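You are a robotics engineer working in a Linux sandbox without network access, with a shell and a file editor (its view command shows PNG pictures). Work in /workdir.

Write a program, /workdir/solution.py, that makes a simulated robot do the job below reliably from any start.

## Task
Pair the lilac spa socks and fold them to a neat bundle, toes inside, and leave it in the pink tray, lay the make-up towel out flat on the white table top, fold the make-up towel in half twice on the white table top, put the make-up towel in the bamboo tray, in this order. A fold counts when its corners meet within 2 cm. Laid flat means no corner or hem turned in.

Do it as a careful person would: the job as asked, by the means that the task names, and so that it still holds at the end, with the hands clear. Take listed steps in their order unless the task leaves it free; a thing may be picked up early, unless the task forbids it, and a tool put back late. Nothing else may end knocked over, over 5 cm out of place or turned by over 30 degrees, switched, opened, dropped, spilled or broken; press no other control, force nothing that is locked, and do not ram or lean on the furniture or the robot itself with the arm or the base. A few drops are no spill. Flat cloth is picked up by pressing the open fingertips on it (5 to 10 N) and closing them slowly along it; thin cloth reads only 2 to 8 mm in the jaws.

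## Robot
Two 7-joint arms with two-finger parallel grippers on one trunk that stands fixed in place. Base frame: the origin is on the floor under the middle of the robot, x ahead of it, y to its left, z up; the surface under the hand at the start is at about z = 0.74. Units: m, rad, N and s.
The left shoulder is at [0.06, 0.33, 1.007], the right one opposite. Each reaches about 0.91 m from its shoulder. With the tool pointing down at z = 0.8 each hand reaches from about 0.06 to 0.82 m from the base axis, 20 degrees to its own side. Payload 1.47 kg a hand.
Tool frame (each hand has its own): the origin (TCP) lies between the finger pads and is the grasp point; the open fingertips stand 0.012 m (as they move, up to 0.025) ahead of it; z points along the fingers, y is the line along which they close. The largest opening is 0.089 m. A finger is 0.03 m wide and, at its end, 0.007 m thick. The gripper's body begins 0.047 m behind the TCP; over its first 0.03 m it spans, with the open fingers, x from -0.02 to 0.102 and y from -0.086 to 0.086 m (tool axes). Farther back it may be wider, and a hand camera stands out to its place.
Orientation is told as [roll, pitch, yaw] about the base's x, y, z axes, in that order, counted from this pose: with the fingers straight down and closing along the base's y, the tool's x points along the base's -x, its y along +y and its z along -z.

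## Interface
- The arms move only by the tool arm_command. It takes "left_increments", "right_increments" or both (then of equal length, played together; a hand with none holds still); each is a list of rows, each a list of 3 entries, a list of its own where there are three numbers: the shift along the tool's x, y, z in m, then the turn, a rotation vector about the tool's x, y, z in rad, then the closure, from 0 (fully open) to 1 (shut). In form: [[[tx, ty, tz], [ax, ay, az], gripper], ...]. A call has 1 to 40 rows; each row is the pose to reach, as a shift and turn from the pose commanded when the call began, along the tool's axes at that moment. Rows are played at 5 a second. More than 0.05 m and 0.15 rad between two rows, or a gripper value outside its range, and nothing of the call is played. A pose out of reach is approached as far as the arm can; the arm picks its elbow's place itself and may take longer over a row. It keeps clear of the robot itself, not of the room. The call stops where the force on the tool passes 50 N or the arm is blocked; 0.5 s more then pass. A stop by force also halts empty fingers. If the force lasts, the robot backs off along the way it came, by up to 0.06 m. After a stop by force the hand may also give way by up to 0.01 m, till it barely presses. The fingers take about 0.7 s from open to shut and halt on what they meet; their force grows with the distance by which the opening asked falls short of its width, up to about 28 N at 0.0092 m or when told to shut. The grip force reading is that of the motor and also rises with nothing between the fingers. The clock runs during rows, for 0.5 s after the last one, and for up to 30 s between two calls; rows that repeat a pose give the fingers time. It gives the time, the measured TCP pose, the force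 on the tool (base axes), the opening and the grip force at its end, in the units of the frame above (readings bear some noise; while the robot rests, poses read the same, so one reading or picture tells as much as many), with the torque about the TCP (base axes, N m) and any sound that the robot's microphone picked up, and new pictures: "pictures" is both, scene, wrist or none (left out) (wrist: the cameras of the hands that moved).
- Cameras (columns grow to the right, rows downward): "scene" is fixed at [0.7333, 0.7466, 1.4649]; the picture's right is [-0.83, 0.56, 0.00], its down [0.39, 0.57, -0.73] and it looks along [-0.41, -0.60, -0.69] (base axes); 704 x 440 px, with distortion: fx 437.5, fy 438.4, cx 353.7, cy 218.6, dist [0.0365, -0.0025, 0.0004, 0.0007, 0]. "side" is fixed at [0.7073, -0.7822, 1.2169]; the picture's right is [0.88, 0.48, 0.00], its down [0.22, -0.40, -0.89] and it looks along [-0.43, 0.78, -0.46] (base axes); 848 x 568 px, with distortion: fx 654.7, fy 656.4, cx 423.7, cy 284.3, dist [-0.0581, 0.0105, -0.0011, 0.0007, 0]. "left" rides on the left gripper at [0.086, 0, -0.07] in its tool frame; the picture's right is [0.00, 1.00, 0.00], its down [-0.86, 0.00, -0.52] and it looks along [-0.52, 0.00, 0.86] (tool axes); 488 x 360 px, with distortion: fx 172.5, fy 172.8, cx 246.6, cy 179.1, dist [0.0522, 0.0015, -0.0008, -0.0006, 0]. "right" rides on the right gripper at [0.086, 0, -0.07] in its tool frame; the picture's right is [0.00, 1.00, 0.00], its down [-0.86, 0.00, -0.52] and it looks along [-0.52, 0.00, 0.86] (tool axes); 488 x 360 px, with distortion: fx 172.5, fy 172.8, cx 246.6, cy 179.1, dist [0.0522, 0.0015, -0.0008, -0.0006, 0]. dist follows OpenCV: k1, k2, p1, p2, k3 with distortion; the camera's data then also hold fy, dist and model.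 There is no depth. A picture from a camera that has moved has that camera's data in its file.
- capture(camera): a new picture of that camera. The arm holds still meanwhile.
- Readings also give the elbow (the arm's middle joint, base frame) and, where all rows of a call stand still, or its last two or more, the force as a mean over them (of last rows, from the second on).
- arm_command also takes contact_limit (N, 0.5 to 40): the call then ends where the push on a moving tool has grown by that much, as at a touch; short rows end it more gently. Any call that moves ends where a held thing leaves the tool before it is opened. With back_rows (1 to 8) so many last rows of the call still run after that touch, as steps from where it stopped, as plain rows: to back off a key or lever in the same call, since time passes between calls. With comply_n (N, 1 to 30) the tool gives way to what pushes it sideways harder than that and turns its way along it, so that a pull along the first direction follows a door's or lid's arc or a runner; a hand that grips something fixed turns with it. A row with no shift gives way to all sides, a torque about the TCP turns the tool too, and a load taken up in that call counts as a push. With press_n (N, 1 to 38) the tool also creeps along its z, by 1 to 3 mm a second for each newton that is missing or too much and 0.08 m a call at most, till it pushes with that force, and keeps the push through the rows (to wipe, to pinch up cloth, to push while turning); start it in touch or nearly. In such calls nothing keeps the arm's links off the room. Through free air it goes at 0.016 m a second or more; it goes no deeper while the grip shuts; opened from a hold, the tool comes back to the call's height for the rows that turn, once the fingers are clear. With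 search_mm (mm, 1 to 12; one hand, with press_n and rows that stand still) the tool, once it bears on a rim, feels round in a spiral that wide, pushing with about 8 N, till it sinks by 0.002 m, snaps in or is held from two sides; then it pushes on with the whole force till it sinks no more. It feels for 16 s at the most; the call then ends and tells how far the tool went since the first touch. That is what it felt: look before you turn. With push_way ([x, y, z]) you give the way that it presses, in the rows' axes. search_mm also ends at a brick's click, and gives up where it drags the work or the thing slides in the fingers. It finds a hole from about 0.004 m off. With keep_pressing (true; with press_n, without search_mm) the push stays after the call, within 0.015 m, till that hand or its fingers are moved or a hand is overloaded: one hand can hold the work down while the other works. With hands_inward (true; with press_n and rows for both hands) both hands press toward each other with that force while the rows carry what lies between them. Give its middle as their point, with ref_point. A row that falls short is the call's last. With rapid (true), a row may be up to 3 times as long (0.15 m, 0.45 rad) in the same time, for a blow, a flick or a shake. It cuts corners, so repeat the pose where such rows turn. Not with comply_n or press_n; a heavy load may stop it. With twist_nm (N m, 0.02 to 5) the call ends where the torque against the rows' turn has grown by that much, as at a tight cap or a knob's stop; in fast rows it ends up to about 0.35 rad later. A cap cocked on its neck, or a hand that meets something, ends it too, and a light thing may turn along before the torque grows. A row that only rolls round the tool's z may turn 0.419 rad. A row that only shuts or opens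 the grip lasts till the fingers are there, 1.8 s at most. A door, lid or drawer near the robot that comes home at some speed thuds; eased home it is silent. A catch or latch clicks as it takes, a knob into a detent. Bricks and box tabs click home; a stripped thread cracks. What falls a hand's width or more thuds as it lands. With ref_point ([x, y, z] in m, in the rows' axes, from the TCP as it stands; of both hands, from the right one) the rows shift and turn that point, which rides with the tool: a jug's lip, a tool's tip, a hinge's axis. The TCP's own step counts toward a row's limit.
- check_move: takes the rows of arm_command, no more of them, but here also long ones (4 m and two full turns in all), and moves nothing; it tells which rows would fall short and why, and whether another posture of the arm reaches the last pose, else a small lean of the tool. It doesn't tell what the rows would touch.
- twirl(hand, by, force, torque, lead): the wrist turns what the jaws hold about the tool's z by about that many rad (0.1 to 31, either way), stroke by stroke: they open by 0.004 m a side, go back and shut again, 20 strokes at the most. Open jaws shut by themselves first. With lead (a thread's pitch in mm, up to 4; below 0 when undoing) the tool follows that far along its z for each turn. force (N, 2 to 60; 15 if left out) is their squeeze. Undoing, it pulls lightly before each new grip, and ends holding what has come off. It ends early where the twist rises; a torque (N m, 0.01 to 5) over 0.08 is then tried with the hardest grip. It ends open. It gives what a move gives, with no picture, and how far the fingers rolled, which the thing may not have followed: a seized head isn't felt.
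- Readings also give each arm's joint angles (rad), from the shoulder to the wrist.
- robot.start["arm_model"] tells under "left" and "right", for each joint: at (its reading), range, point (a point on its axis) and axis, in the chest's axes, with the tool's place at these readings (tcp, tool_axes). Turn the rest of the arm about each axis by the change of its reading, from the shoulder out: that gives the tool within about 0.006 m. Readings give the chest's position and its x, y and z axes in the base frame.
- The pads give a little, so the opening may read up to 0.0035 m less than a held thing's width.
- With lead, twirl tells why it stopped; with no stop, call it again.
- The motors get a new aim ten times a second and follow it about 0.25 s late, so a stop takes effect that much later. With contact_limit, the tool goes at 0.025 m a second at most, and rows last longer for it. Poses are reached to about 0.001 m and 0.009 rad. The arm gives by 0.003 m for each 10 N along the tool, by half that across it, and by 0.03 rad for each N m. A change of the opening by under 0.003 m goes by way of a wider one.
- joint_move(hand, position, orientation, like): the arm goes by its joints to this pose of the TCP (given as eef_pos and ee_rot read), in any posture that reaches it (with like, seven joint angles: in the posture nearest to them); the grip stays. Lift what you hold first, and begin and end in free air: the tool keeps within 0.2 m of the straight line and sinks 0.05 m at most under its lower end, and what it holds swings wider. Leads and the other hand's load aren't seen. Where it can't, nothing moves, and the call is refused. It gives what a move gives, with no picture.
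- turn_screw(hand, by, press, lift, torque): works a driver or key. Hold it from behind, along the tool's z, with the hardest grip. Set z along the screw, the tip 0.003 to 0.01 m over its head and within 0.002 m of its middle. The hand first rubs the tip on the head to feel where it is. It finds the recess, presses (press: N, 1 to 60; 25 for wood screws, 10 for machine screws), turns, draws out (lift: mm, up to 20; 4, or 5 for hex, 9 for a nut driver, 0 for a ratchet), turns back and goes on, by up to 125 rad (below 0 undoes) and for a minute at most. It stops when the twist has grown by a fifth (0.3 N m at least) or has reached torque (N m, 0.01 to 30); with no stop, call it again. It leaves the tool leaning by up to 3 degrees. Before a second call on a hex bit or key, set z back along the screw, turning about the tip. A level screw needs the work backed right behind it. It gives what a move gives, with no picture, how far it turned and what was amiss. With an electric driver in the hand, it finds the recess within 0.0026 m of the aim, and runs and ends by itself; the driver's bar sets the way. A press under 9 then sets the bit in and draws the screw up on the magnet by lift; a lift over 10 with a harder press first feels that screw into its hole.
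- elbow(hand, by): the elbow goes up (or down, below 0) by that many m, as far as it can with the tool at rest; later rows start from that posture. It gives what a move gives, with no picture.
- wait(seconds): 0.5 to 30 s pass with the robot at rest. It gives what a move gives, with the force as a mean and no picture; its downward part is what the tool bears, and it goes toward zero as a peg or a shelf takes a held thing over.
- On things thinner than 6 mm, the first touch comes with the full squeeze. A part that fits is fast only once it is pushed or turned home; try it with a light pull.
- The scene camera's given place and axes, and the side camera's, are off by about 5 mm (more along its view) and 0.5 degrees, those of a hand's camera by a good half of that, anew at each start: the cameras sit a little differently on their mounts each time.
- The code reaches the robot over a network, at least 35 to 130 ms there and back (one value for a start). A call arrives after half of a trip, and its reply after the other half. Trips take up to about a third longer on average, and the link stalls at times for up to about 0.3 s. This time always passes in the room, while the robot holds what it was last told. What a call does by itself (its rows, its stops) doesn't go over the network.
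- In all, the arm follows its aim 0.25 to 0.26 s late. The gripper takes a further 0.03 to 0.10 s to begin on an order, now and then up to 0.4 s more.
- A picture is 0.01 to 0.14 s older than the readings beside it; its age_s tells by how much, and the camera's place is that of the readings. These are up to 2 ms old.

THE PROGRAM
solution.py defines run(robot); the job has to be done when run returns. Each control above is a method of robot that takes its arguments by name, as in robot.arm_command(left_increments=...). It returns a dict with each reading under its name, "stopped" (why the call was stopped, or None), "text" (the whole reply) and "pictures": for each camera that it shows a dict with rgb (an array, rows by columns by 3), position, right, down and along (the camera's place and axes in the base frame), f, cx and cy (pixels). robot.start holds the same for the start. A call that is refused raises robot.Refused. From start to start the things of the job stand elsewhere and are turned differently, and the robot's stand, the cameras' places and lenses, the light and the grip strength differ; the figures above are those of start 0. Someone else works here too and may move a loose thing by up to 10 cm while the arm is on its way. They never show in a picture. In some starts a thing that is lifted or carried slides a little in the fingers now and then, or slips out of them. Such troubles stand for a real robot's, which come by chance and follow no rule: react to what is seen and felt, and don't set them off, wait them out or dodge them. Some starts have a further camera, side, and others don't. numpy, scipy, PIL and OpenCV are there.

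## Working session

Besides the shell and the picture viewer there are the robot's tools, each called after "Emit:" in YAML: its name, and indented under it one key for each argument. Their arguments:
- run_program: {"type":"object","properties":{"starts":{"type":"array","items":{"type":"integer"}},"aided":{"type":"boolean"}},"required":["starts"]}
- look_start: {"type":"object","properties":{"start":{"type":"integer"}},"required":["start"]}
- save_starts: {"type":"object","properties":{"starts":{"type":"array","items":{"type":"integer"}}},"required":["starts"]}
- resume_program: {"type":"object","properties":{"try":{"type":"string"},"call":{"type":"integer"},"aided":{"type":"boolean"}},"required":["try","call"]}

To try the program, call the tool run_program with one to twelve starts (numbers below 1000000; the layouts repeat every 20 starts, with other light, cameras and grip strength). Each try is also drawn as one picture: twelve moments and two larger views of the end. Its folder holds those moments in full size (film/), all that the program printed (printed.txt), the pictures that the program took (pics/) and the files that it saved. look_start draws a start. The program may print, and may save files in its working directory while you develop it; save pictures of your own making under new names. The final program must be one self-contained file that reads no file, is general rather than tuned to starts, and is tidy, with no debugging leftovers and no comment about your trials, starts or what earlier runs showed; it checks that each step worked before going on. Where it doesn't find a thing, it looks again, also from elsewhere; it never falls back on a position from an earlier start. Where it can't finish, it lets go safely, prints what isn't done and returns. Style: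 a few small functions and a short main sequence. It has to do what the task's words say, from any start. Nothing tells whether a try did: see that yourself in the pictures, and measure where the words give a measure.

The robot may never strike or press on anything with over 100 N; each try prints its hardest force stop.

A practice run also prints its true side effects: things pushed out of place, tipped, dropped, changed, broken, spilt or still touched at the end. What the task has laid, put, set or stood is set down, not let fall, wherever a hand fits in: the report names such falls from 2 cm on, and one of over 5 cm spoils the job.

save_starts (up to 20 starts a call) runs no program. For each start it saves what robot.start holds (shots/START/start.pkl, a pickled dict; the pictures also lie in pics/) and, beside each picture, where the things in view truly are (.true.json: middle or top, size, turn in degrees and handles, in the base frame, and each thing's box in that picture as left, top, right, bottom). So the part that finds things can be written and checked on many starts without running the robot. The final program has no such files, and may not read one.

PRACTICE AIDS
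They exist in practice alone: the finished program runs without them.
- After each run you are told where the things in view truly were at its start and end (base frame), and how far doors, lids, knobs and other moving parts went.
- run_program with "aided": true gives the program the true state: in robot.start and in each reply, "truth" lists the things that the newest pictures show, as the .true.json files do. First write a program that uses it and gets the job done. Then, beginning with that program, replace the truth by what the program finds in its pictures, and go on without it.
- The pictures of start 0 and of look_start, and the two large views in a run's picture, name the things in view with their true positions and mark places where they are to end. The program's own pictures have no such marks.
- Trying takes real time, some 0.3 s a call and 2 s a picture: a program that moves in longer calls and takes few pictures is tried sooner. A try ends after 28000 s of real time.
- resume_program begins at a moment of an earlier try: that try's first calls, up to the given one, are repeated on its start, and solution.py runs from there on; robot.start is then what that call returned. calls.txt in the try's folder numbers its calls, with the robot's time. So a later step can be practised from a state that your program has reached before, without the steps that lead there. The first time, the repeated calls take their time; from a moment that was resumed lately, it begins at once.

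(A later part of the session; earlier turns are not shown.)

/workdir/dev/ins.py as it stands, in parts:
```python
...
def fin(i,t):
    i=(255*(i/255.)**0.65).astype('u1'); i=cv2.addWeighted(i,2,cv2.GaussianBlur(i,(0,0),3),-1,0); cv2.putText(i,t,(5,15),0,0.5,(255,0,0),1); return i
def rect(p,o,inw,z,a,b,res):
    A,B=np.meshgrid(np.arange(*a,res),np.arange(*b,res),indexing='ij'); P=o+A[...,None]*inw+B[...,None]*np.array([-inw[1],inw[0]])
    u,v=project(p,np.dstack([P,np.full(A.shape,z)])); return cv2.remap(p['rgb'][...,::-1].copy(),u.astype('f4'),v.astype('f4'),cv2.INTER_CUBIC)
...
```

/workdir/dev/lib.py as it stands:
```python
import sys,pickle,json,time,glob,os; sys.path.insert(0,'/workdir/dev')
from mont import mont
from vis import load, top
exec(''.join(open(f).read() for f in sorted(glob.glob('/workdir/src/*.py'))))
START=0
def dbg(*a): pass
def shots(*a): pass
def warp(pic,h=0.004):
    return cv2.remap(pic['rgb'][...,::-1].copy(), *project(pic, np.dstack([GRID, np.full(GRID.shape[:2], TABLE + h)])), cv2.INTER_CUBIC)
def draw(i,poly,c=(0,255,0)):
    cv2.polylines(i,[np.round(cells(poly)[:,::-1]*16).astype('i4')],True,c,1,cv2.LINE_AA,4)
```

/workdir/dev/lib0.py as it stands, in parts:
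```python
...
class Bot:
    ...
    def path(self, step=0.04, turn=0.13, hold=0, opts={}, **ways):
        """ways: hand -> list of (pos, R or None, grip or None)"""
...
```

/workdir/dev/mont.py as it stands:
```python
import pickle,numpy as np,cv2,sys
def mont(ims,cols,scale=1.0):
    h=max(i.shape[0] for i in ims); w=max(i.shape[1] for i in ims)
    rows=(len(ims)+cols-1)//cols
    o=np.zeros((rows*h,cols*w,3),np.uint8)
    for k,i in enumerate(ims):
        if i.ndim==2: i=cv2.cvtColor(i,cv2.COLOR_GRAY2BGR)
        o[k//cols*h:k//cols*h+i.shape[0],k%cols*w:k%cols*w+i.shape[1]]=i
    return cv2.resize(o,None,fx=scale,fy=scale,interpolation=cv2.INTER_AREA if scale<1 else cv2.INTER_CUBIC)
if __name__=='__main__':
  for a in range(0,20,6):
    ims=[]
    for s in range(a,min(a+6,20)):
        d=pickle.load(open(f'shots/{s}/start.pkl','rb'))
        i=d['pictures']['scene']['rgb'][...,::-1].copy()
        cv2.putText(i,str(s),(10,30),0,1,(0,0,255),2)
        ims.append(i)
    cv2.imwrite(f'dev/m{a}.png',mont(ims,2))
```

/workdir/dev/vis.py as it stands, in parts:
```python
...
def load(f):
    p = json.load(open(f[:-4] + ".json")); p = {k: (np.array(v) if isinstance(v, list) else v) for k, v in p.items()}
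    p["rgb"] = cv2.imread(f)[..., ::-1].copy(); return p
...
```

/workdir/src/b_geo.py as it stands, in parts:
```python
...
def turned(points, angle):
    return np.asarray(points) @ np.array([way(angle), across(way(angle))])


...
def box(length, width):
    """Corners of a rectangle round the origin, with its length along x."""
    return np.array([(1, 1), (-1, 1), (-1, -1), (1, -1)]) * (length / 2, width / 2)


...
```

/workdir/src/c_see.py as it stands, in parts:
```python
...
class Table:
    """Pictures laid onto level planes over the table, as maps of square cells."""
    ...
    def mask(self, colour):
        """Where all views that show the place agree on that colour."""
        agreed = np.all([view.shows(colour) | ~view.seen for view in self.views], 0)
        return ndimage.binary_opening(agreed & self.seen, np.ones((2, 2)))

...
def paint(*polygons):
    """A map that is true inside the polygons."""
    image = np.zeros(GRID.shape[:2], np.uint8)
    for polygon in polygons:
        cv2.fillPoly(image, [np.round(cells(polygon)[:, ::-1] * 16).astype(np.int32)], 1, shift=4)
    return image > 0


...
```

Emit:
run_program:
  starts: [223,224,225,228,230,231,233,236,240,242,258,259]
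  aided: false

```text
start 223: the program ran to its end; ended at 918 s after 461 calls; force stops 0; side effects: none; picture: runs/024_start223/film.png
truly, at the start (base frame, m): pink tray top [0.361, 0.381, 0.746], turned -85.0 degrees; lilac spa sock middle [0.424, 0.012, 0.743]; lilac spa sock middle [0.634, 0.017, 0.743]; make-up towel middle [0.44, -0.282, 0.762]; white table top top [0.634, -0.1, 0.74], turned -90.0 degrees; bamboo tray top [0.619, 0.375, 0.746], turned -90.0 degrees; pink tray middle [0.361, 0.381, 0.757], turned -85.0 degrees; bamboo tray middle [0.619, 0.375, 0.757], turned -90.0 degrees
truly, at the end (base frame, m): pink tray top [0.361, 0.381, 0.746], turned -85.0 degrees; lilac spa sock middle [0.359, 0.385, 0.762]; lilac spa sock middle [0.369, 0.38, 0.76]; make-up towel middle [0.634, 0.37, 0.759]; white table top top [0.634, -0.1, 0.74], turned -90.0 degrees; bamboo tray top [0.619, 0.375, 0.746], turned -90.0 degrees; pink tray middle [0.361, 0.381, 0.757], turned -85.0 degrees; folded blue t-shirt middle [0.438, -0.584, 0.769], turned -89.0 degrees
At 240 s a step is given up: no long hem of the towel shows
At 756 s the towel is gripped anew, as the pinch is too thin.
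At 791 s the towel is gripped anew, as the pinch is too thin.
At 862 s the towel's corners lie 16 mm apart.
At 916 s the towel's corners lie 14 mm apart.
Done: the socks are in the pink tray and the towel is in the bamboo tray.

start 224: the program ran to its end; ended at 412 s after 227 calls; force stops 0; side effects: none; picture: runs/024_start224/film.png
truly, at the start (base frame, m): pink tray top [0.379, 0.394, 0.746], turned -92.0 degrees; lilac spa sock middle [0.336, 0.062, 0.743]; lilac spa sock middle [0.614, 0.103, 0.743]; make-up towel middle [0.384, -0.246, 0.761]; white table top top [0.634, -0.05, 0.74], turned -90.0 degrees; bamboo tray top [0.619, 0.425, 0.746], turned -90.0 degrees; pink tray middle [0.379, 0.394, 0.757], turned -92.0 degrees; folded blue t-shirt middle [0.438, -0.534, 0.769], turned -89.0 degrees; folded grey t-shirt middle [0.455, -0.529, 0.749], turned -91.0 degrees; green t-shirt middle [0.762, -0.49, 0.785]; bamboo tray middle [0.619, 0.425, 0.757], turned -90.0 degrees
truly, at the end (base frame, m): pink tray top [0.357, 0.39, 0.746], turned -90.0 degrees; lilac spa sock middle [0.575, 0.038, 0.752]; lilac spa sock middle [0.553, 0.072, 0.753]; make-up towel middle [0.384, -0.246, 0.761]; white table top top [0.634, -0.05, 0.74], turned -90.0 degrees; bamboo tray top [0.619, 0.425, 0.746], turned -90.0 degrees; pink tray middle [0.357, 0.39, 0.757], turned -90.0 degrees; folded blue t-shirt middle [0.438, -0.534, 0.769], turned -89.0 degrees; folded grey t-shirt middle [0.455, -0.529, 0.749], turned -91.0 degrees
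At 45 s a step is given up: the sock has been moved
At 82 s a step is given up: out of reach
At 103 s a step is given up: the sock has been moved
At 151 s a step is given up: the sock has been moved
At 276 s a step is given up: the pink tray isn't to be seen
At 302 s a step is given up: the pink tray isn't to be seen
At 328 s a step is given up: the pink tray isn't to be seen
At 351 s a step is given up: the pink tray isn't to be seen
At 376 s a step is given up: the pink tray isn't to be seen
At 399 s a step is given up: the pink tray isn't to be seen
Not done: the socks aren't folded in the pink tray, and the towel wasn't begun.

start 225: the program ran to its end; ended at 521 s after 272 calls; force stops 0; side effects: none; picture: runs/024_start225/film.png
truly, at the start (base frame, m): pink tray top [0.332, 0.287, 0.746], turned -92.0 degrees; lilac spa sock middle [0.373, -0.049, 0.743]; lilac spa sock middle [0.584, -0.048, 0.743]; make-up towel middle [0.348, -0.364, 0.762]; white table top top [0.584, -0.15, 0.74], turned -90.0 degrees; bamboo tray top [0.574, 0.326, 0.746], turned -91.0 degrees; folded blue t-shirt middle [0.388, -0.634, 0.769], turned -89.0 degrees; pink tray middle [0.332, 0.287, 0.757], turned -92.0 degrees; folded grey t-shirt middle [0.405, -0.629, 0.749], turned -91.0 degrees
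truly, at the end (base frame, m): pink tray top [0.332, 0.287, 0.746], turned -92.0 degrees; lilac spa sock middle [0.334, 0.282, 0.759]; lilac spa sock middle [0.33, 0.281, 0.76]; make-up towel middle [0.588, 0.331, 0.757]; white table top top [0.584, -0.15, 0.74], turned -90.0 degrees; bamboo tray top [0.574, 0.326, 0.746], turned -91.0 degrees; pink tray middle [0.332, 0.287, 0.757], turned -92.0 degrees
At 327 s the towel is gripped anew, as the pinch is too thin.
At 363 s the towel is gripped anew, as the pinch is too thin.
At 398 s the towel is gripped anew, as the pinch is too thin.
At 464 s the towel's corners lie 17 mm apart.
At 518 s the towel's corners lie 13 mm apart.
Done: the socks are in the pink tray and the towel is in the bamboo tray.

start 228: the program ran to its end; ended at 1588 s after 786 calls; force stops 0; side effects: none; picture: runs/024_start228/film.png
truly, at the start (base frame, m): pink tray top [0.37, 0.374, 0.746], turned -96.0 degrees; lilac spa sock middle [0.324, 0.071, 0.743]; lilac spa sock middle [0.584, 0.1, 0.743]; make-up towel middle [0.362, -0.248, 0.761]; white table top top [0.584, -0.05, 0.74], turned -90.0 degrees; bamboo tray top [0.755, 0.486, 0.746], turned -91.0 degrees; pink tray middle [0.37, 0.374, 0.757], turned -96.0 degrees
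truly, at the end (base frame, m): pink tray top [0.37, 0.374, 0.746], turned -96.0 degrees; lilac spa sock middle [0.377, 0.374, 0.759]; lilac spa sock middle [0.373, 0.374, 0.761]; make-up towel middle [0.77, 0.489, 0.76]; white table top top [0.584, -0.05, 0.74], turned -90.0 degrees; bamboo tray top [0.755, 0.486, 0.746], turned -91.0 degrees; pink tray middle [0.37, 0.374, 0.757], turned -96.0 degrees; folded blue t-shirt middle [0.388, -0.534, 0.769], turned -89.0 degrees; folded grey t-shirt middle [0.405, -0.529, 0.749], turned -91.0 degrees
At 524 s the towel is gripped anew, as the pinch is too thin.
At 554 s the towel is gripped anew, as the pinch is too thin.
At 592 s the towel is gripped anew, as the pinch is too thin.
At 693 s a step is given up: the cloth slipped from the fingers
At 1070 s the towel is gripped anew, as the pinch is too thin.
At 1104 s the towel is gripped anew, as the pinch is too thin.
At 1140 s the towel is gripped anew, as the pinch is too thin.
At 1212 s the towel's corners lie 18 mm apart.
The towel doesn't lie neatly in the bamboo tray, so it is done again.
At 1545 s the towel's corners lie 15 mm apart.
At 1585 s the towel's corners lie 13 mm apart.
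Done: the socks are in the pink tray and the towel is in the bamboo tray.

start 230: the program ran to its end; ended at 462 s after 235 calls; force stops 0; side effects: none; picture: runs/024_start230/film.png
truly, at the start (base frame, m): pink tray top [0.35, 0.438, 0.746], turned -88.0 degrees; lilac spa sock middle [0.341, 0.145, 0.743]; lilac spa sock middle [0.585, 0.098, 0.743]; make-up towel middle [0.422, -0.197, 0.762]; white table top top [0.634, 0.0, 0.74], turned -90.0 degrees; bamboo tray top [0.619, 0.475, 0.746], turned -90.0 degrees; pink tray middle [0.35, 0.438, 0.757], turned -88.0 degrees; bamboo tray middle [0.619, 0.475, 0.757], turned -90.0 degrees
truly, at the end (base frame, m): pink tray top [0.35, 0.438, 0.746], turned -88.0 degrees; lilac spa sock middle [0.359, 0.432, 0.763]; lilac spa sock middle [0.364, 0.438, 0.761]; make-up towel middle [0.638, 0.478, 0.764]; white table top top [0.634, 0.0, 0.74], turned -90.0 degrees; bamboo tray top [0.619, 0.475, 0.746], turned -90.0 degrees; folded blue t-shirt middle [0.438, -0.484, 0.769], turned -89.0 degrees; pink tray middle [0.35, 0.438, 0.757], turned -88.0 degrees; folded grey t-shirt middle [0.455, -0.479, 0.749], turned -91.0 degrees
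At 420 s the towel's corners lie 17 mm apart.
At 459 s the towel's corners lie 14 mm apart.
Done: the socks are in the pink tray and the towel is in the bamboo tray.

start 231: the program ran to its end; ended at 576 s after 299 calls; force stops 0; side effects: none; picture: runs/024_start231/film.png
truly, at the start (base frame, m): pink tray top [0.315, 0.428, 0.746], turned -95.0 degrees; lilac spa sock middle [0.584, 0.079, 0.742]; lilac spa sock middle [0.573, 0.105, 0.744]; make-up towel middle [0.332, -0.243, 0.761]; white table top top [0.584, -0.05, 0.74], turned -90.0 degrees; bamboo tray top [0.569, 0.425, 0.746], turned -90.0 degrees; pink tray middle [0.315, 0.428, 0.757], turned -95.0 degrees; bamboo tray middle [0.569, 0.425, 0.757], turned -90.0 degrees
truly, at the end (base frame, m): pink tray top [0.315, 0.428, 0.746], turned -95.0 degrees; lilac spa sock middle [0.302, 0.423, 0.763]; lilac spa sock middle [0.296, 0.42, 0.762]; make-up towel middle [0.585, 0.424, 0.762]; white table top top [0.584, -0.05, 0.74], turned -90.0 degrees; bamboo tray top [0.569, 0.425, 0.746], turned -90.0 degrees; folded blue t-shirt middle [0.388, -0.534, 0.769], turned -89.0 degrees; pink tray middle [0.315, 0.428, 0.757], turned -95.0 degrees; folded grey t-shirt middle [0.405, -0.529, 0.749], turned -91.0 degrees
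At 486 s the towel is gripped anew, as the pinch is too thin.
At 536 s the towel's corners lie 15 mm apart.
At 573 s the towel's corners lie 12 mm apart.
Done: the socks are in the pink tray and the towel is in the bamboo tray.

start 233: the program ran to its end; ended at 392 s after 206 calls; force stops 0; side effects: none; picture: runs/024_start233/film.png
truly, at the start (base frame, m): pink tray top [0.371, 0.422, 0.746], turned -86.0 degrees; lilac spa sock middle [0.423, 0.071, 0.743]; lilac spa sock middle [0.584, 0.036, 0.743]; make-up towel middle [0.407, -0.253, 0.761]; white table top top [0.634, -0.05, 0.74], turned -90.0 degrees; bamboo tray top [0.619, 0.425, 0.746], turned -90.0 degrees; pink tray middle [0.371, 0.422, 0.757], turned -86.0 degrees; bamboo tray middle [0.619, 0.425, 0.757], turned -90.0 degrees
truly, at the end (base frame, m): pink tray top [0.371, 0.422, 0.746], turned -86.0 degrees; lilac spa sock middle [0.381, 0.423, 0.761]; lilac spa sock middle [0.377, 0.423, 0.759]; make-up towel middle [0.635, 0.424, 0.76]; white table top top [0.634, -0.05, 0.74], turned -90.0 degrees; bamboo tray top [0.619, 0.425, 0.746], turned -90.0 degrees; pink tray middle [0.371, 0.422, 0.757], turned -86.0 degrees; folded blue t-shirt middle [0.438, -0.534, 0.769], turned -89.0 degrees; folded grey t-shirt middle [0.455, -0.529, 0.749], turned -91.0 degrees
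At 352 s the towel's corners lie 15 mm apart.
At 390 s the towel's corners lie 12 mm apart.
Done: the socks are in the pink tray and the towel is in the bamboo tray.

start 236: the program ran to its end; ended at 1607 s after 760 calls; force stops 0; side effects: none; picture: runs/024_start236/film.png
truly, at the start (base frame, m): pink tray top [0.315, 0.375, 0.746], turned -89.0 degrees; lilac spa sock middle [0.324, 0.034, 0.743]; lilac spa sock middle [0.583, 0.028, 0.743]; make-up towel middle [0.349, -0.314, 0.761]; white table top top [0.584, -0.1, 0.74], turned -90.0 degrees; bamboo tray top [0.578, 0.378, 0.746], turned -93.0 degrees; pink tray middle [0.315, 0.375, 0.757], turned -89.0 degrees
truly, at the end (base frame, m): pink tray top [0.315, 0.375, 0.746], turned -89.0 degrees; lilac spa sock middle [0.307, 0.367, 0.76]; lilac spa sock middle [0.31, 0.365, 0.76]; make-up towel middle [0.587, 0.37, 0.759]; white table top top [0.584, -0.1, 0.74], turned -90.0 degrees; bamboo tray top [0.578, 0.378, 0.746], turned -93.0 degrees; pink tray middle [0.315, 0.375, 0.757], turned -89.0 degrees; folded blue t-shirt middle [0.388, -0.584, 0.769], turned -89.0 degrees
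At 358 s the towel is gripped anew, as the pinch is too thin.
At 427 s the towel's corners lie 36 mm apart.
At 522 s a step is given up: the cloth slipped from the fingers
At 561 s a step is given up: the fingers caught no cloth
At 705 s a step is given up: no long hem of the towel shows
At 1275 s a step is given up: the fingers caught no cloth
At 1301 s a step is given up: the fingers caught no cloth
At 1563 s the towel's corners lie 14 mm apart.
At 1604 s the towel's corners lie 18 mm apart.
Done: the socks are in the pink tray and the towel is in the bamboo tray.

start 240: the program ran to its end; ended at 392 s after 198 calls; force stops 0; side effects: none; picture: runs/024_start240/film.png
truly, at the start (base frame, m): pink tray top [0.316, 0.382, 0.746], turned -83.0 degrees; lilac spa sock middle [0.583, -0.013, 0.743]; lilac spa sock middle [0.325, 0.016, 0.743]; make-up towel middle [0.328, -0.29, 0.761]; white table top top [0.584, -0.1, 0.74], turned -90.0 degrees; bamboo tray top [0.569, 0.375, 0.746], turned -90.0 degrees
truly, at the end (base frame, m): pink tray top [0.316, 0.382, 0.746], turned -83.0 degrees; lilac spa sock middle [0.319, 0.382, 0.76]; lilac spa sock middle [0.319, 0.38, 0.759]; make-up towel middle [0.573, 0.37, 0.757]; white table top top [0.584, -0.1, 0.74], turned -90.0 degrees; bamboo tray top [0.569, 0.375, 0.746], turned -90.0 degrees; pink tray middle [0.316, 0.382, 0.757], turned -83.0 degrees; folded blue t-shirt middle [0.388, -0.584, 0.769], turned -89.0 degrees
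At 347 s the towel's corners lie 15 mm apart.
At 389 s the towel's corners lie 18 mm apart.
Done: the socks are in the pink tray and the towel is in the bamboo tray.

start 242: the program ran to its end; ended at 599 s after 300 calls; force stops 0; side effects: none; picture: runs/024_start242/film.png
truly, at the start (base frame, m): pink tray top [0.41, 0.383, 0.746], turned -92.0 degrees; lilac spa sock middle [0.633, 0.056, 0.743]; lilac spa sock middle [0.376, 0.061, 0.743]; make-up towel middle [0.399, -0.264, 0.761]; white table top top [0.634, -0.05, 0.74], turned -90.0 degrees; bamboo tray top [0.837, 0.583, 0.746], turned 107.0 degrees; pink tray middle [0.41, 0.383, 0.757], turned -92.0 degrees
truly, at the end (base frame, m): lilac spa sock middle [0.412, 0.38, 0.762]; lilac spa sock middle [0.415, 0.38, 0.76]; make-up towel middle [0.85, 0.585, 0.764]; white table top top [0.634, -0.05, 0.74], turned -90.0 degrees; bamboo tray top [0.837, 0.583, 0.746], turned 107.0 degrees; pink tray middle [0.41, 0.383, 0.757], turned -92.0 degrees; folded blue t-shirt middle [0.438, -0.534, 0.769], turned -89.0 degrees; folded grey t-shirt middle [0.455, -0.529, 0.749], turned -91.0 degrees
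At 211 s a step is given up: the hanging towel wasn't caught
At 329 s a step is given up: the fingers caught no cloth
At 554 s the towel's corners lie 17 mm apart.
At 596 s the towel's corners lie 1 mm apart.
Done: the socks are in the pink tray and the towel is in the bamboo tray.

start 258: the program ran to its end; ended at 2559 s after 1240 calls; force stops 0; side effects: none; picture: runs/024_start258/film.png
truly, at the start (base frame, m): pink tray top [0.301, 0.375, 0.746], turned -89.0 degrees; lilac spa sock middle [0.534, 0.033, 0.743]; lilac spa sock middle [0.374, -0.007, 0.743]; make-up towel middle [0.327, -0.312, 0.761]; white table top top [0.584, -0.1, 0.74], turned -90.0 degrees; bamboo tray top [0.577, 0.383, 0.746], turned -92.0 degrees; folded blue t-shirt middle [0.388, -0.584, 0.769], turned -89.0 degrees; folded grey t-shirt middle [0.405, -0.579, 0.749], turned -91.0 degrees; green t-shirt middle [0.712, -0.54, 0.785]; pink tray middle [0.301, 0.375, 0.757], turned -89.0 degrees
truly, at the end (base frame, m): pink tray top [0.301, 0.375, 0.746], turned -89.0 degrees; lilac spa sock middle [0.298, 0.379, 0.759]; lilac spa sock middle [0.308, 0.376, 0.758]; make-up towel middle [0.501, -0.08, 0.743]; white table top top [0.584, -0.1, 0.74], turned -90.0 degrees; bamboo tray top [0.577, 0.383, 0.746], turned -92.0 degrees; pink tray middle [0.301, 0.375, 0.757], turned -89.0 degrees; folded blue t-shirt middle [0.388, -0.584, 0.769], turned -89.0 degrees
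At 498 s the towel is gripped anew, as the pinch is too thin.
At 547 s the towel's corners lie 16 mm apart.
At 601 s the towel's corners lie 50 mm apart.
The towel doesn't lie neatly in the bamboo tray, so it is done again.
At 826 s the towel is gripped anew, as the pinch is too thin.
At 887 s the towel's corners lie 18 mm apart.
At 927 s the towel's corners lie 42 mm apart.
The towel doesn't lie neatly in the bamboo tray, so it is done again.
At 1092 s a step is given up: no long hem of the towel shows
At 1524 s the towel is gripped anew, as the pinch is too thin.
At 1557 s the towel is gripped anew, as the pinch is too thin.
At 1607 s the towel's corners lie 59 mm apart.
At 1826 s the towel's corners lie 61 mm apart.
At 1841 s a step is given up: the cloth slipped from the fingers
At 2074 s the towel is gripped anew, as the pinch is too thin.
At 2124 s the towel's corners lie 55 mm apart.
At 2258 s a step is given up: no long hem of the towel shows
Not done: the socks are in the pink tray, but the towel isn't folded in the bamboo tray.

start 259: the program ran to its end; ended at 922 s after 458 calls; force stops 0; side effects: none; picture: runs/024_start259/film.png
truly, at the start (base frame, m): pink tray top [0.452, 0.338, 0.746], turned -124.0 degrees; lilac spa sock middle [0.584, -0.031, 0.743]; lilac spa sock middle [0.423, -0.034, 0.743]; make-up towel middle [0.38, -0.348, 0.762]; white table top top [0.634, -0.15, 0.74], turned -90.0 degrees; bamboo tray top [0.813, 0.493, 0.746], turned 33.0 degrees; pink tray middle [0.452, 0.338, 0.757], turned -124.0 degrees; folded blue t-shirt middle [0.438, -0.634, 0.769], turned -89.0 degrees
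truly, at the end (base frame, m): pink tray top [0.452, 0.338, 0.746], turned -124.0 degrees; lilac spa sock middle [0.455, 0.343, 0.761]; lilac spa sock middle [0.447, 0.343, 0.76]; make-up towel middle [0.823, 0.48, 0.759]; white table top top [0.634, -0.15, 0.74], turned -90.0 degrees; bamboo tray top [0.813, 0.493, 0.746], turned 33.0 degrees; pink tray middle [0.452, 0.338, 0.757], turned -124.0 degrees
At 334 s the towel is gripped anew, as the pinch is too thin.
At 372 s the towel is gripped anew, as the pinch is too thin.
At 412 s the towel is gripped anew, as the pinch is too thin.
At 485 s the towel's corners lie 20 mm apart.
At 806 s the towel is gripped anew, as the pinch is too thin.
At 862 s the towel's corners lie 17 mm apart.
At 919 s the towel's corners lie 17 mm apart.
Done: the socks are in the pink tray and the towel is in the bamboo tray.
```

```bash
cd /workdir; cat > dev/r5.py <<'EOF'
exec(open('/workdir/dev/lib.py').read())
from ins import rect, fin
def pics(s):
    d=f'/workdir/runs/024_start{s}'
    fs=[f for f in sorted(glob.glob(d+'/pics/*.png'),key=lambda f:int(os.path.basename(f).split('_')[0])) if not os.path.basename(f).startswith('000')]
    return fs,np.array([float(l.split()[1]) for l in open(d+'/calls.txt') if 'capture' in l])
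def corner(f,t,z=0.761):
    p=load(f); i=fin(np.ascontiguousarray(rect(p,p['position'][:2],X,z,(-0.03,0.11),(-0.03,0.11),0.0007)[:190,:190]),t); cv2.line(i,(8,180),(8+29,180),(0,0,255),2); return i
ims=[]
for s,c in ((223,(.619,.375)),(225,(.574,.326)),(228,(.755,.486)),(230,(.619,.475)),(231,(.569,.425)),(233,(.619,.425)),(236,(.578,.378)),(240,(.569,.375)),(242,(.837,.583)),(259,(.813,.493))):
    fs,ts=pics(s); wide=[f for f in fs[-4:] if load(f)['position'][2]>1.08][-1]
    ims+=[fin(np.ascontiguousarray(rect(load(wide),np.array(c),X,0.76,(-0.19,0.2),(-0.19,0.2),0.002)[:190,:190]),str(s)),corner(fs[-1],str(s))]
fs,ts=pics(258)
for t in (601,927,1607,1826,2124): ims.append(corner(fs[np.abs(ts-t).argmin()],f'258 {t}'))
fs,ts=pics(224)
for f in fs[-3:]:
    p=load(f); ims.append(cv2.resize(p['rgb'][...,::-1],(190,190)))
    T=Table([p],(0.032,0.012)); fp=paint(np.array([.357,.39])+turned(box(.2,.18),1.57)); v=T.views[0]; k=fp&v.seen
    print(f[-12:],k.sum()/fp.sum(),np.percentile(v.hue[k],[10,50,90]).round(),np.percentile(v.strength[k],[10,50,90]).round(3),np.percentile(v.light[k],[10,50,90]).round(),T.mask('pink')[fp].mean())
cv2.imwrite('/workdir/dev/a.png',mont(ims,8))
EOF
timeout 60 python dev/r5.py
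```

```text
255_left.png 1.0 [46. 58. 61.] [0.241 0.25  0.295] [ 90. 149. 160.] 0.0
257_left.png 0.8631269720378631 [49. 61. 63.] [0.243 0.251 0.289] [ 92. 152. 158.] 0.0
260_left.png 0.9973887498639974 [42. 54. 56.] [0.226 0.236 0.285] [ 95. 156. 169.] 0.0
```

View /workdir/dev/a.png

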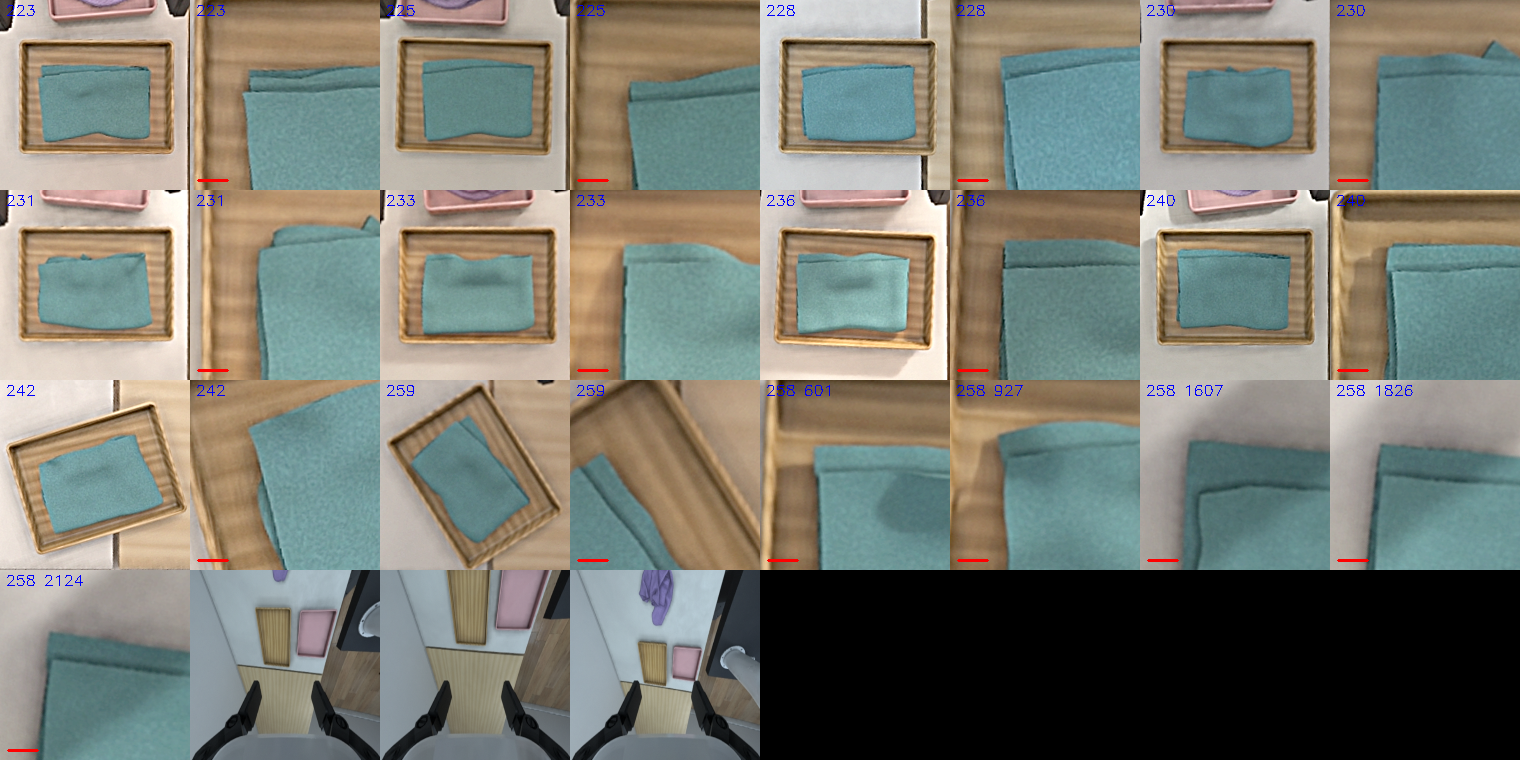

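```bash
cd /workdir && cmp solution.py old/final_C.py && echo "same as tested" && python -m py_compile solution.py && wc -l solution.py && grep -nE "open\(|imwrite|pickle|truth|np\.load|np\.save" solution.py; ls runs | grep '^024'; for f in runs/024_start*/solution.py; do [ -f "$f" ] && cmp "$f" solution.py; done; for d in runs/024_start*/; do echo "== $d"; tail -n 2 $d/printed.txt | cut -c1-200; done
```

```text
same as tested
1386 solution.py
024_start223
024_start224
024_start225
024_start228
024_start230
024_start231
024_start233
024_start236
024_start240
024_start242
024_start258
024_start259
== runs/024_start223/
At 916 s the towel's corners lie 14 mm apart.
Done: the socks are in the pink tray and the towel is in the bamboo tray.
== runs/024_start224/
At 399 s a step is given up: the pink tray isn't to be seen
Not done: the socks aren't folded in the pink tray, and the towel wasn't begun.
== runs/024_start225/
At 518 s the towel's corners lie 13 mm apart.
Done: the socks are in the pink tray and the towel is in the bamboo tray.
== runs/024_start228/
At 1585 s the towel's corners lie 13 mm apart.
Done: the socks are in the pink tray and the towel is in the bamboo tray.
== runs/024_start230/
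At 459 s the towel's corners lie 14 mm apart.
Done: the socks are in the pink tray and the towel is in the bamboo tray.
== runs/024_start231/
At 573 s the towel's corners lie 12 mm apart.
Done: the socks are in the pink tray and the towel is in the bamboo tray.
== runs/024_start233/
At 390 s the towel's corners lie 12 mm apart.
Done: the socks are in the pink tray and the towel is in the bamboo tray.
== runs/024_start236/
At 1604 s the towel's corners lie 18 mm apart.
Done: the socks are in the pink tray and the towel is in the bamboo tray.
== runs/024_start240/
At 389 s the towel's corners lie 18 mm apart.
Done: the socks are in the pink tray and the towel is in the bamboo tray.
== runs/024_start242/
At 596 s the towel's corners lie 1 mm apart.
Done: the socks are in the pink tray and the towel is in the bamboo tray.
== runs/024_start258/
At 2258 s a step is given up: no long hem of the towel shows
Not done: the socks are in the pink tray, but the towel isn't folded in the bamboo tray.
== runs/024_start259/
At 919 s the towel's corners lie 17 mm apart.
Done: the socks are in the pink tray and the towel is in the bamboo tray.
```

```bash
cd /workdir && echo "== 258"; cut -c1-160 runs/024_start258/printed.txt | tail -n 30; echo "== 242"; cut -c1-160 runs/024_start242/printed.txt; ls runs/024_start242 runs/024_start242/film; ls runs/024_start242/pics | grep png | tail -n 24; grep -n "TIME_LIMIT" solution.py; sed -n '/^def run/,$p' solution.py
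```

```text
== 258
At 498 s the towel is gripped anew, as the pinch is too thin.
At 547 s the towel's corners lie 16 mm apart.
At 601 s the towel's corners lie 50 mm apart.
The towel doesn't lie neatly in the bamboo tray, so it is done again.
At 826 s the towel is gripped anew, as the pinch is too thin.
At 887 s the towel's corners lie 18 mm apart.
At 927 s the towel's corners lie 42 mm apart.
The towel doesn't lie neatly in the bamboo tray, so it is done again.
At 1092 s a step is given up: no long hem of the towel shows
At 1524 s the towel is gripped anew, as the pinch is too thin.
At 1557 s the towel is gripped anew, as the pinch is too thin.
At 1607 s the towel's corners lie 59 mm apart.
At 1826 s the towel's corners lie 61 mm apart.
At 1841 s a step is given up: the cloth slipped from the fingers
At 2074 s the towel is gripped anew, as the pinch is too thin.
At 2124 s the towel's corners lie 55 mm apart.
At 2258 s a step is given up: no long hem of the towel shows
Not done: the socks are in the pink tray, but the towel isn't folded in the bamboo tray.
== 242
At 211 s a step is given up: the hanging towel wasn't caught
At 329 s a step is given up: the fingers caught no cloth
At 554 s the towel's corners lie 17 mm apart.
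At 596 s the towel's corners lie 1 mm apart.
Done: the socks are in the pink tray and the towel is in the bamboo tray.
runs/024_start242:
calls.txt
film
film.png
pics
printed.txt
solution.py

runs/024_start242/film:
00_0s.png
01_25s.png
02_54s.png
03_78s.png
04_103s.png
05_131s.png
06_181s.png
07_228s.png
08_293s.png
09_367s.png
10_488s.png
11_599s.png
259_left.png
260_right.png
274_left.png
275_right.png
278_left.png
281_left.png
284_left.png
285_right.png
297_left.png
298_right.png
300_left.png
304_left.png
306_left.png
307_right.png
319_left.png
320_right.png
322_left.png
325_left.png
326_right.png
328_left.png
330_left.png
338_left.png
343_left.png
345_left.png
28:SOCK_ROUNDS, TOWEL_ROUNDS, TIME_LIMIT = 16, 120, 8000
1378:    arms, deadline = Arms(robot), time.time() + TIME_LIMIT
def run(robot):
    arms, deadline = Arms(robot), time.time() + TIME_LIMIT
    if not sock_job(arms):
        print("Not done: the socks aren't folded in the pink tray, and the towel wasn't begun.")
    elif not towel_job(arms, deadline):
        print("Not done: the socks are in the pink tray, but the towel isn't folded in the bamboo tray.")
    else:
        print("Done: the socks are in the pink tray and the towel is in the bamboo tray.")
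    with recovering(arms):
        arms.move({hand: [parked(hand)] for hand in HANDS})
```

```bash
cd /workdir && timeout 40 python - <<'E'
import glob,cv2,numpy as np,os
fs=sorted(glob.glob('runs/024_start242/pics/*.png'),key=lambda f:int(os.path.basename(f).split('_')[0]))[-16:]
t=[]
for f in fs:
    im=cv2.resize(cv2.imread(f),(488,340)); cv2.putText(im,os.path.basename(f),(5,18),0,0.6,(0,0,255),2); t.append(im)
while len(t)%4: t.append(np.zeros_like(t[0]))
cv2.imwrite('/tmp/m242.png',np.vstack([np.hstack(t[i:i+4]) for i in range(0,len(t),4)]))
E
```

```text
(no output)
```

View /tmp/m242.png

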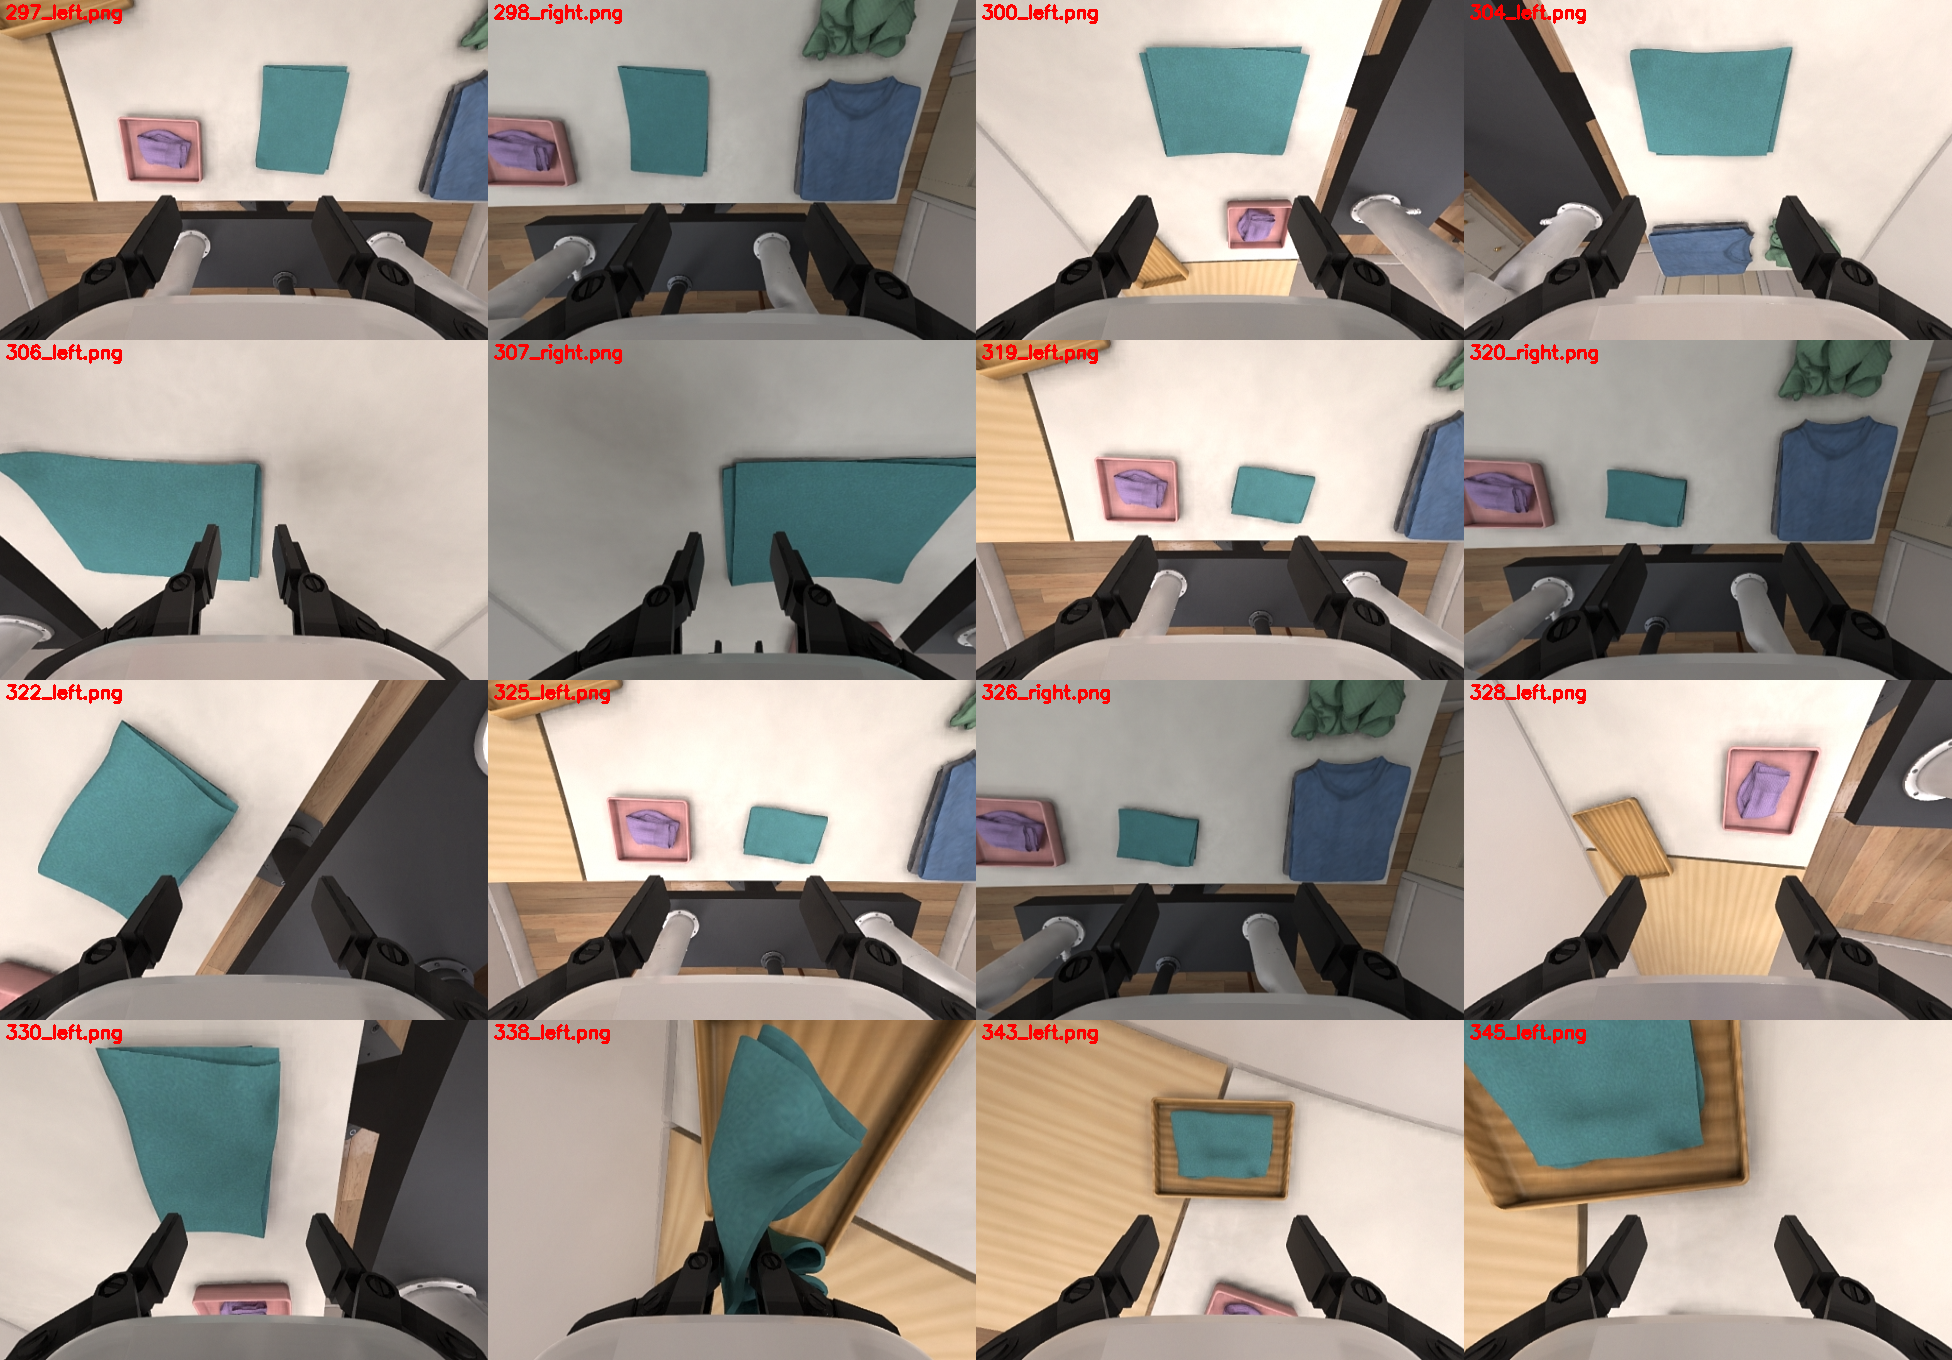

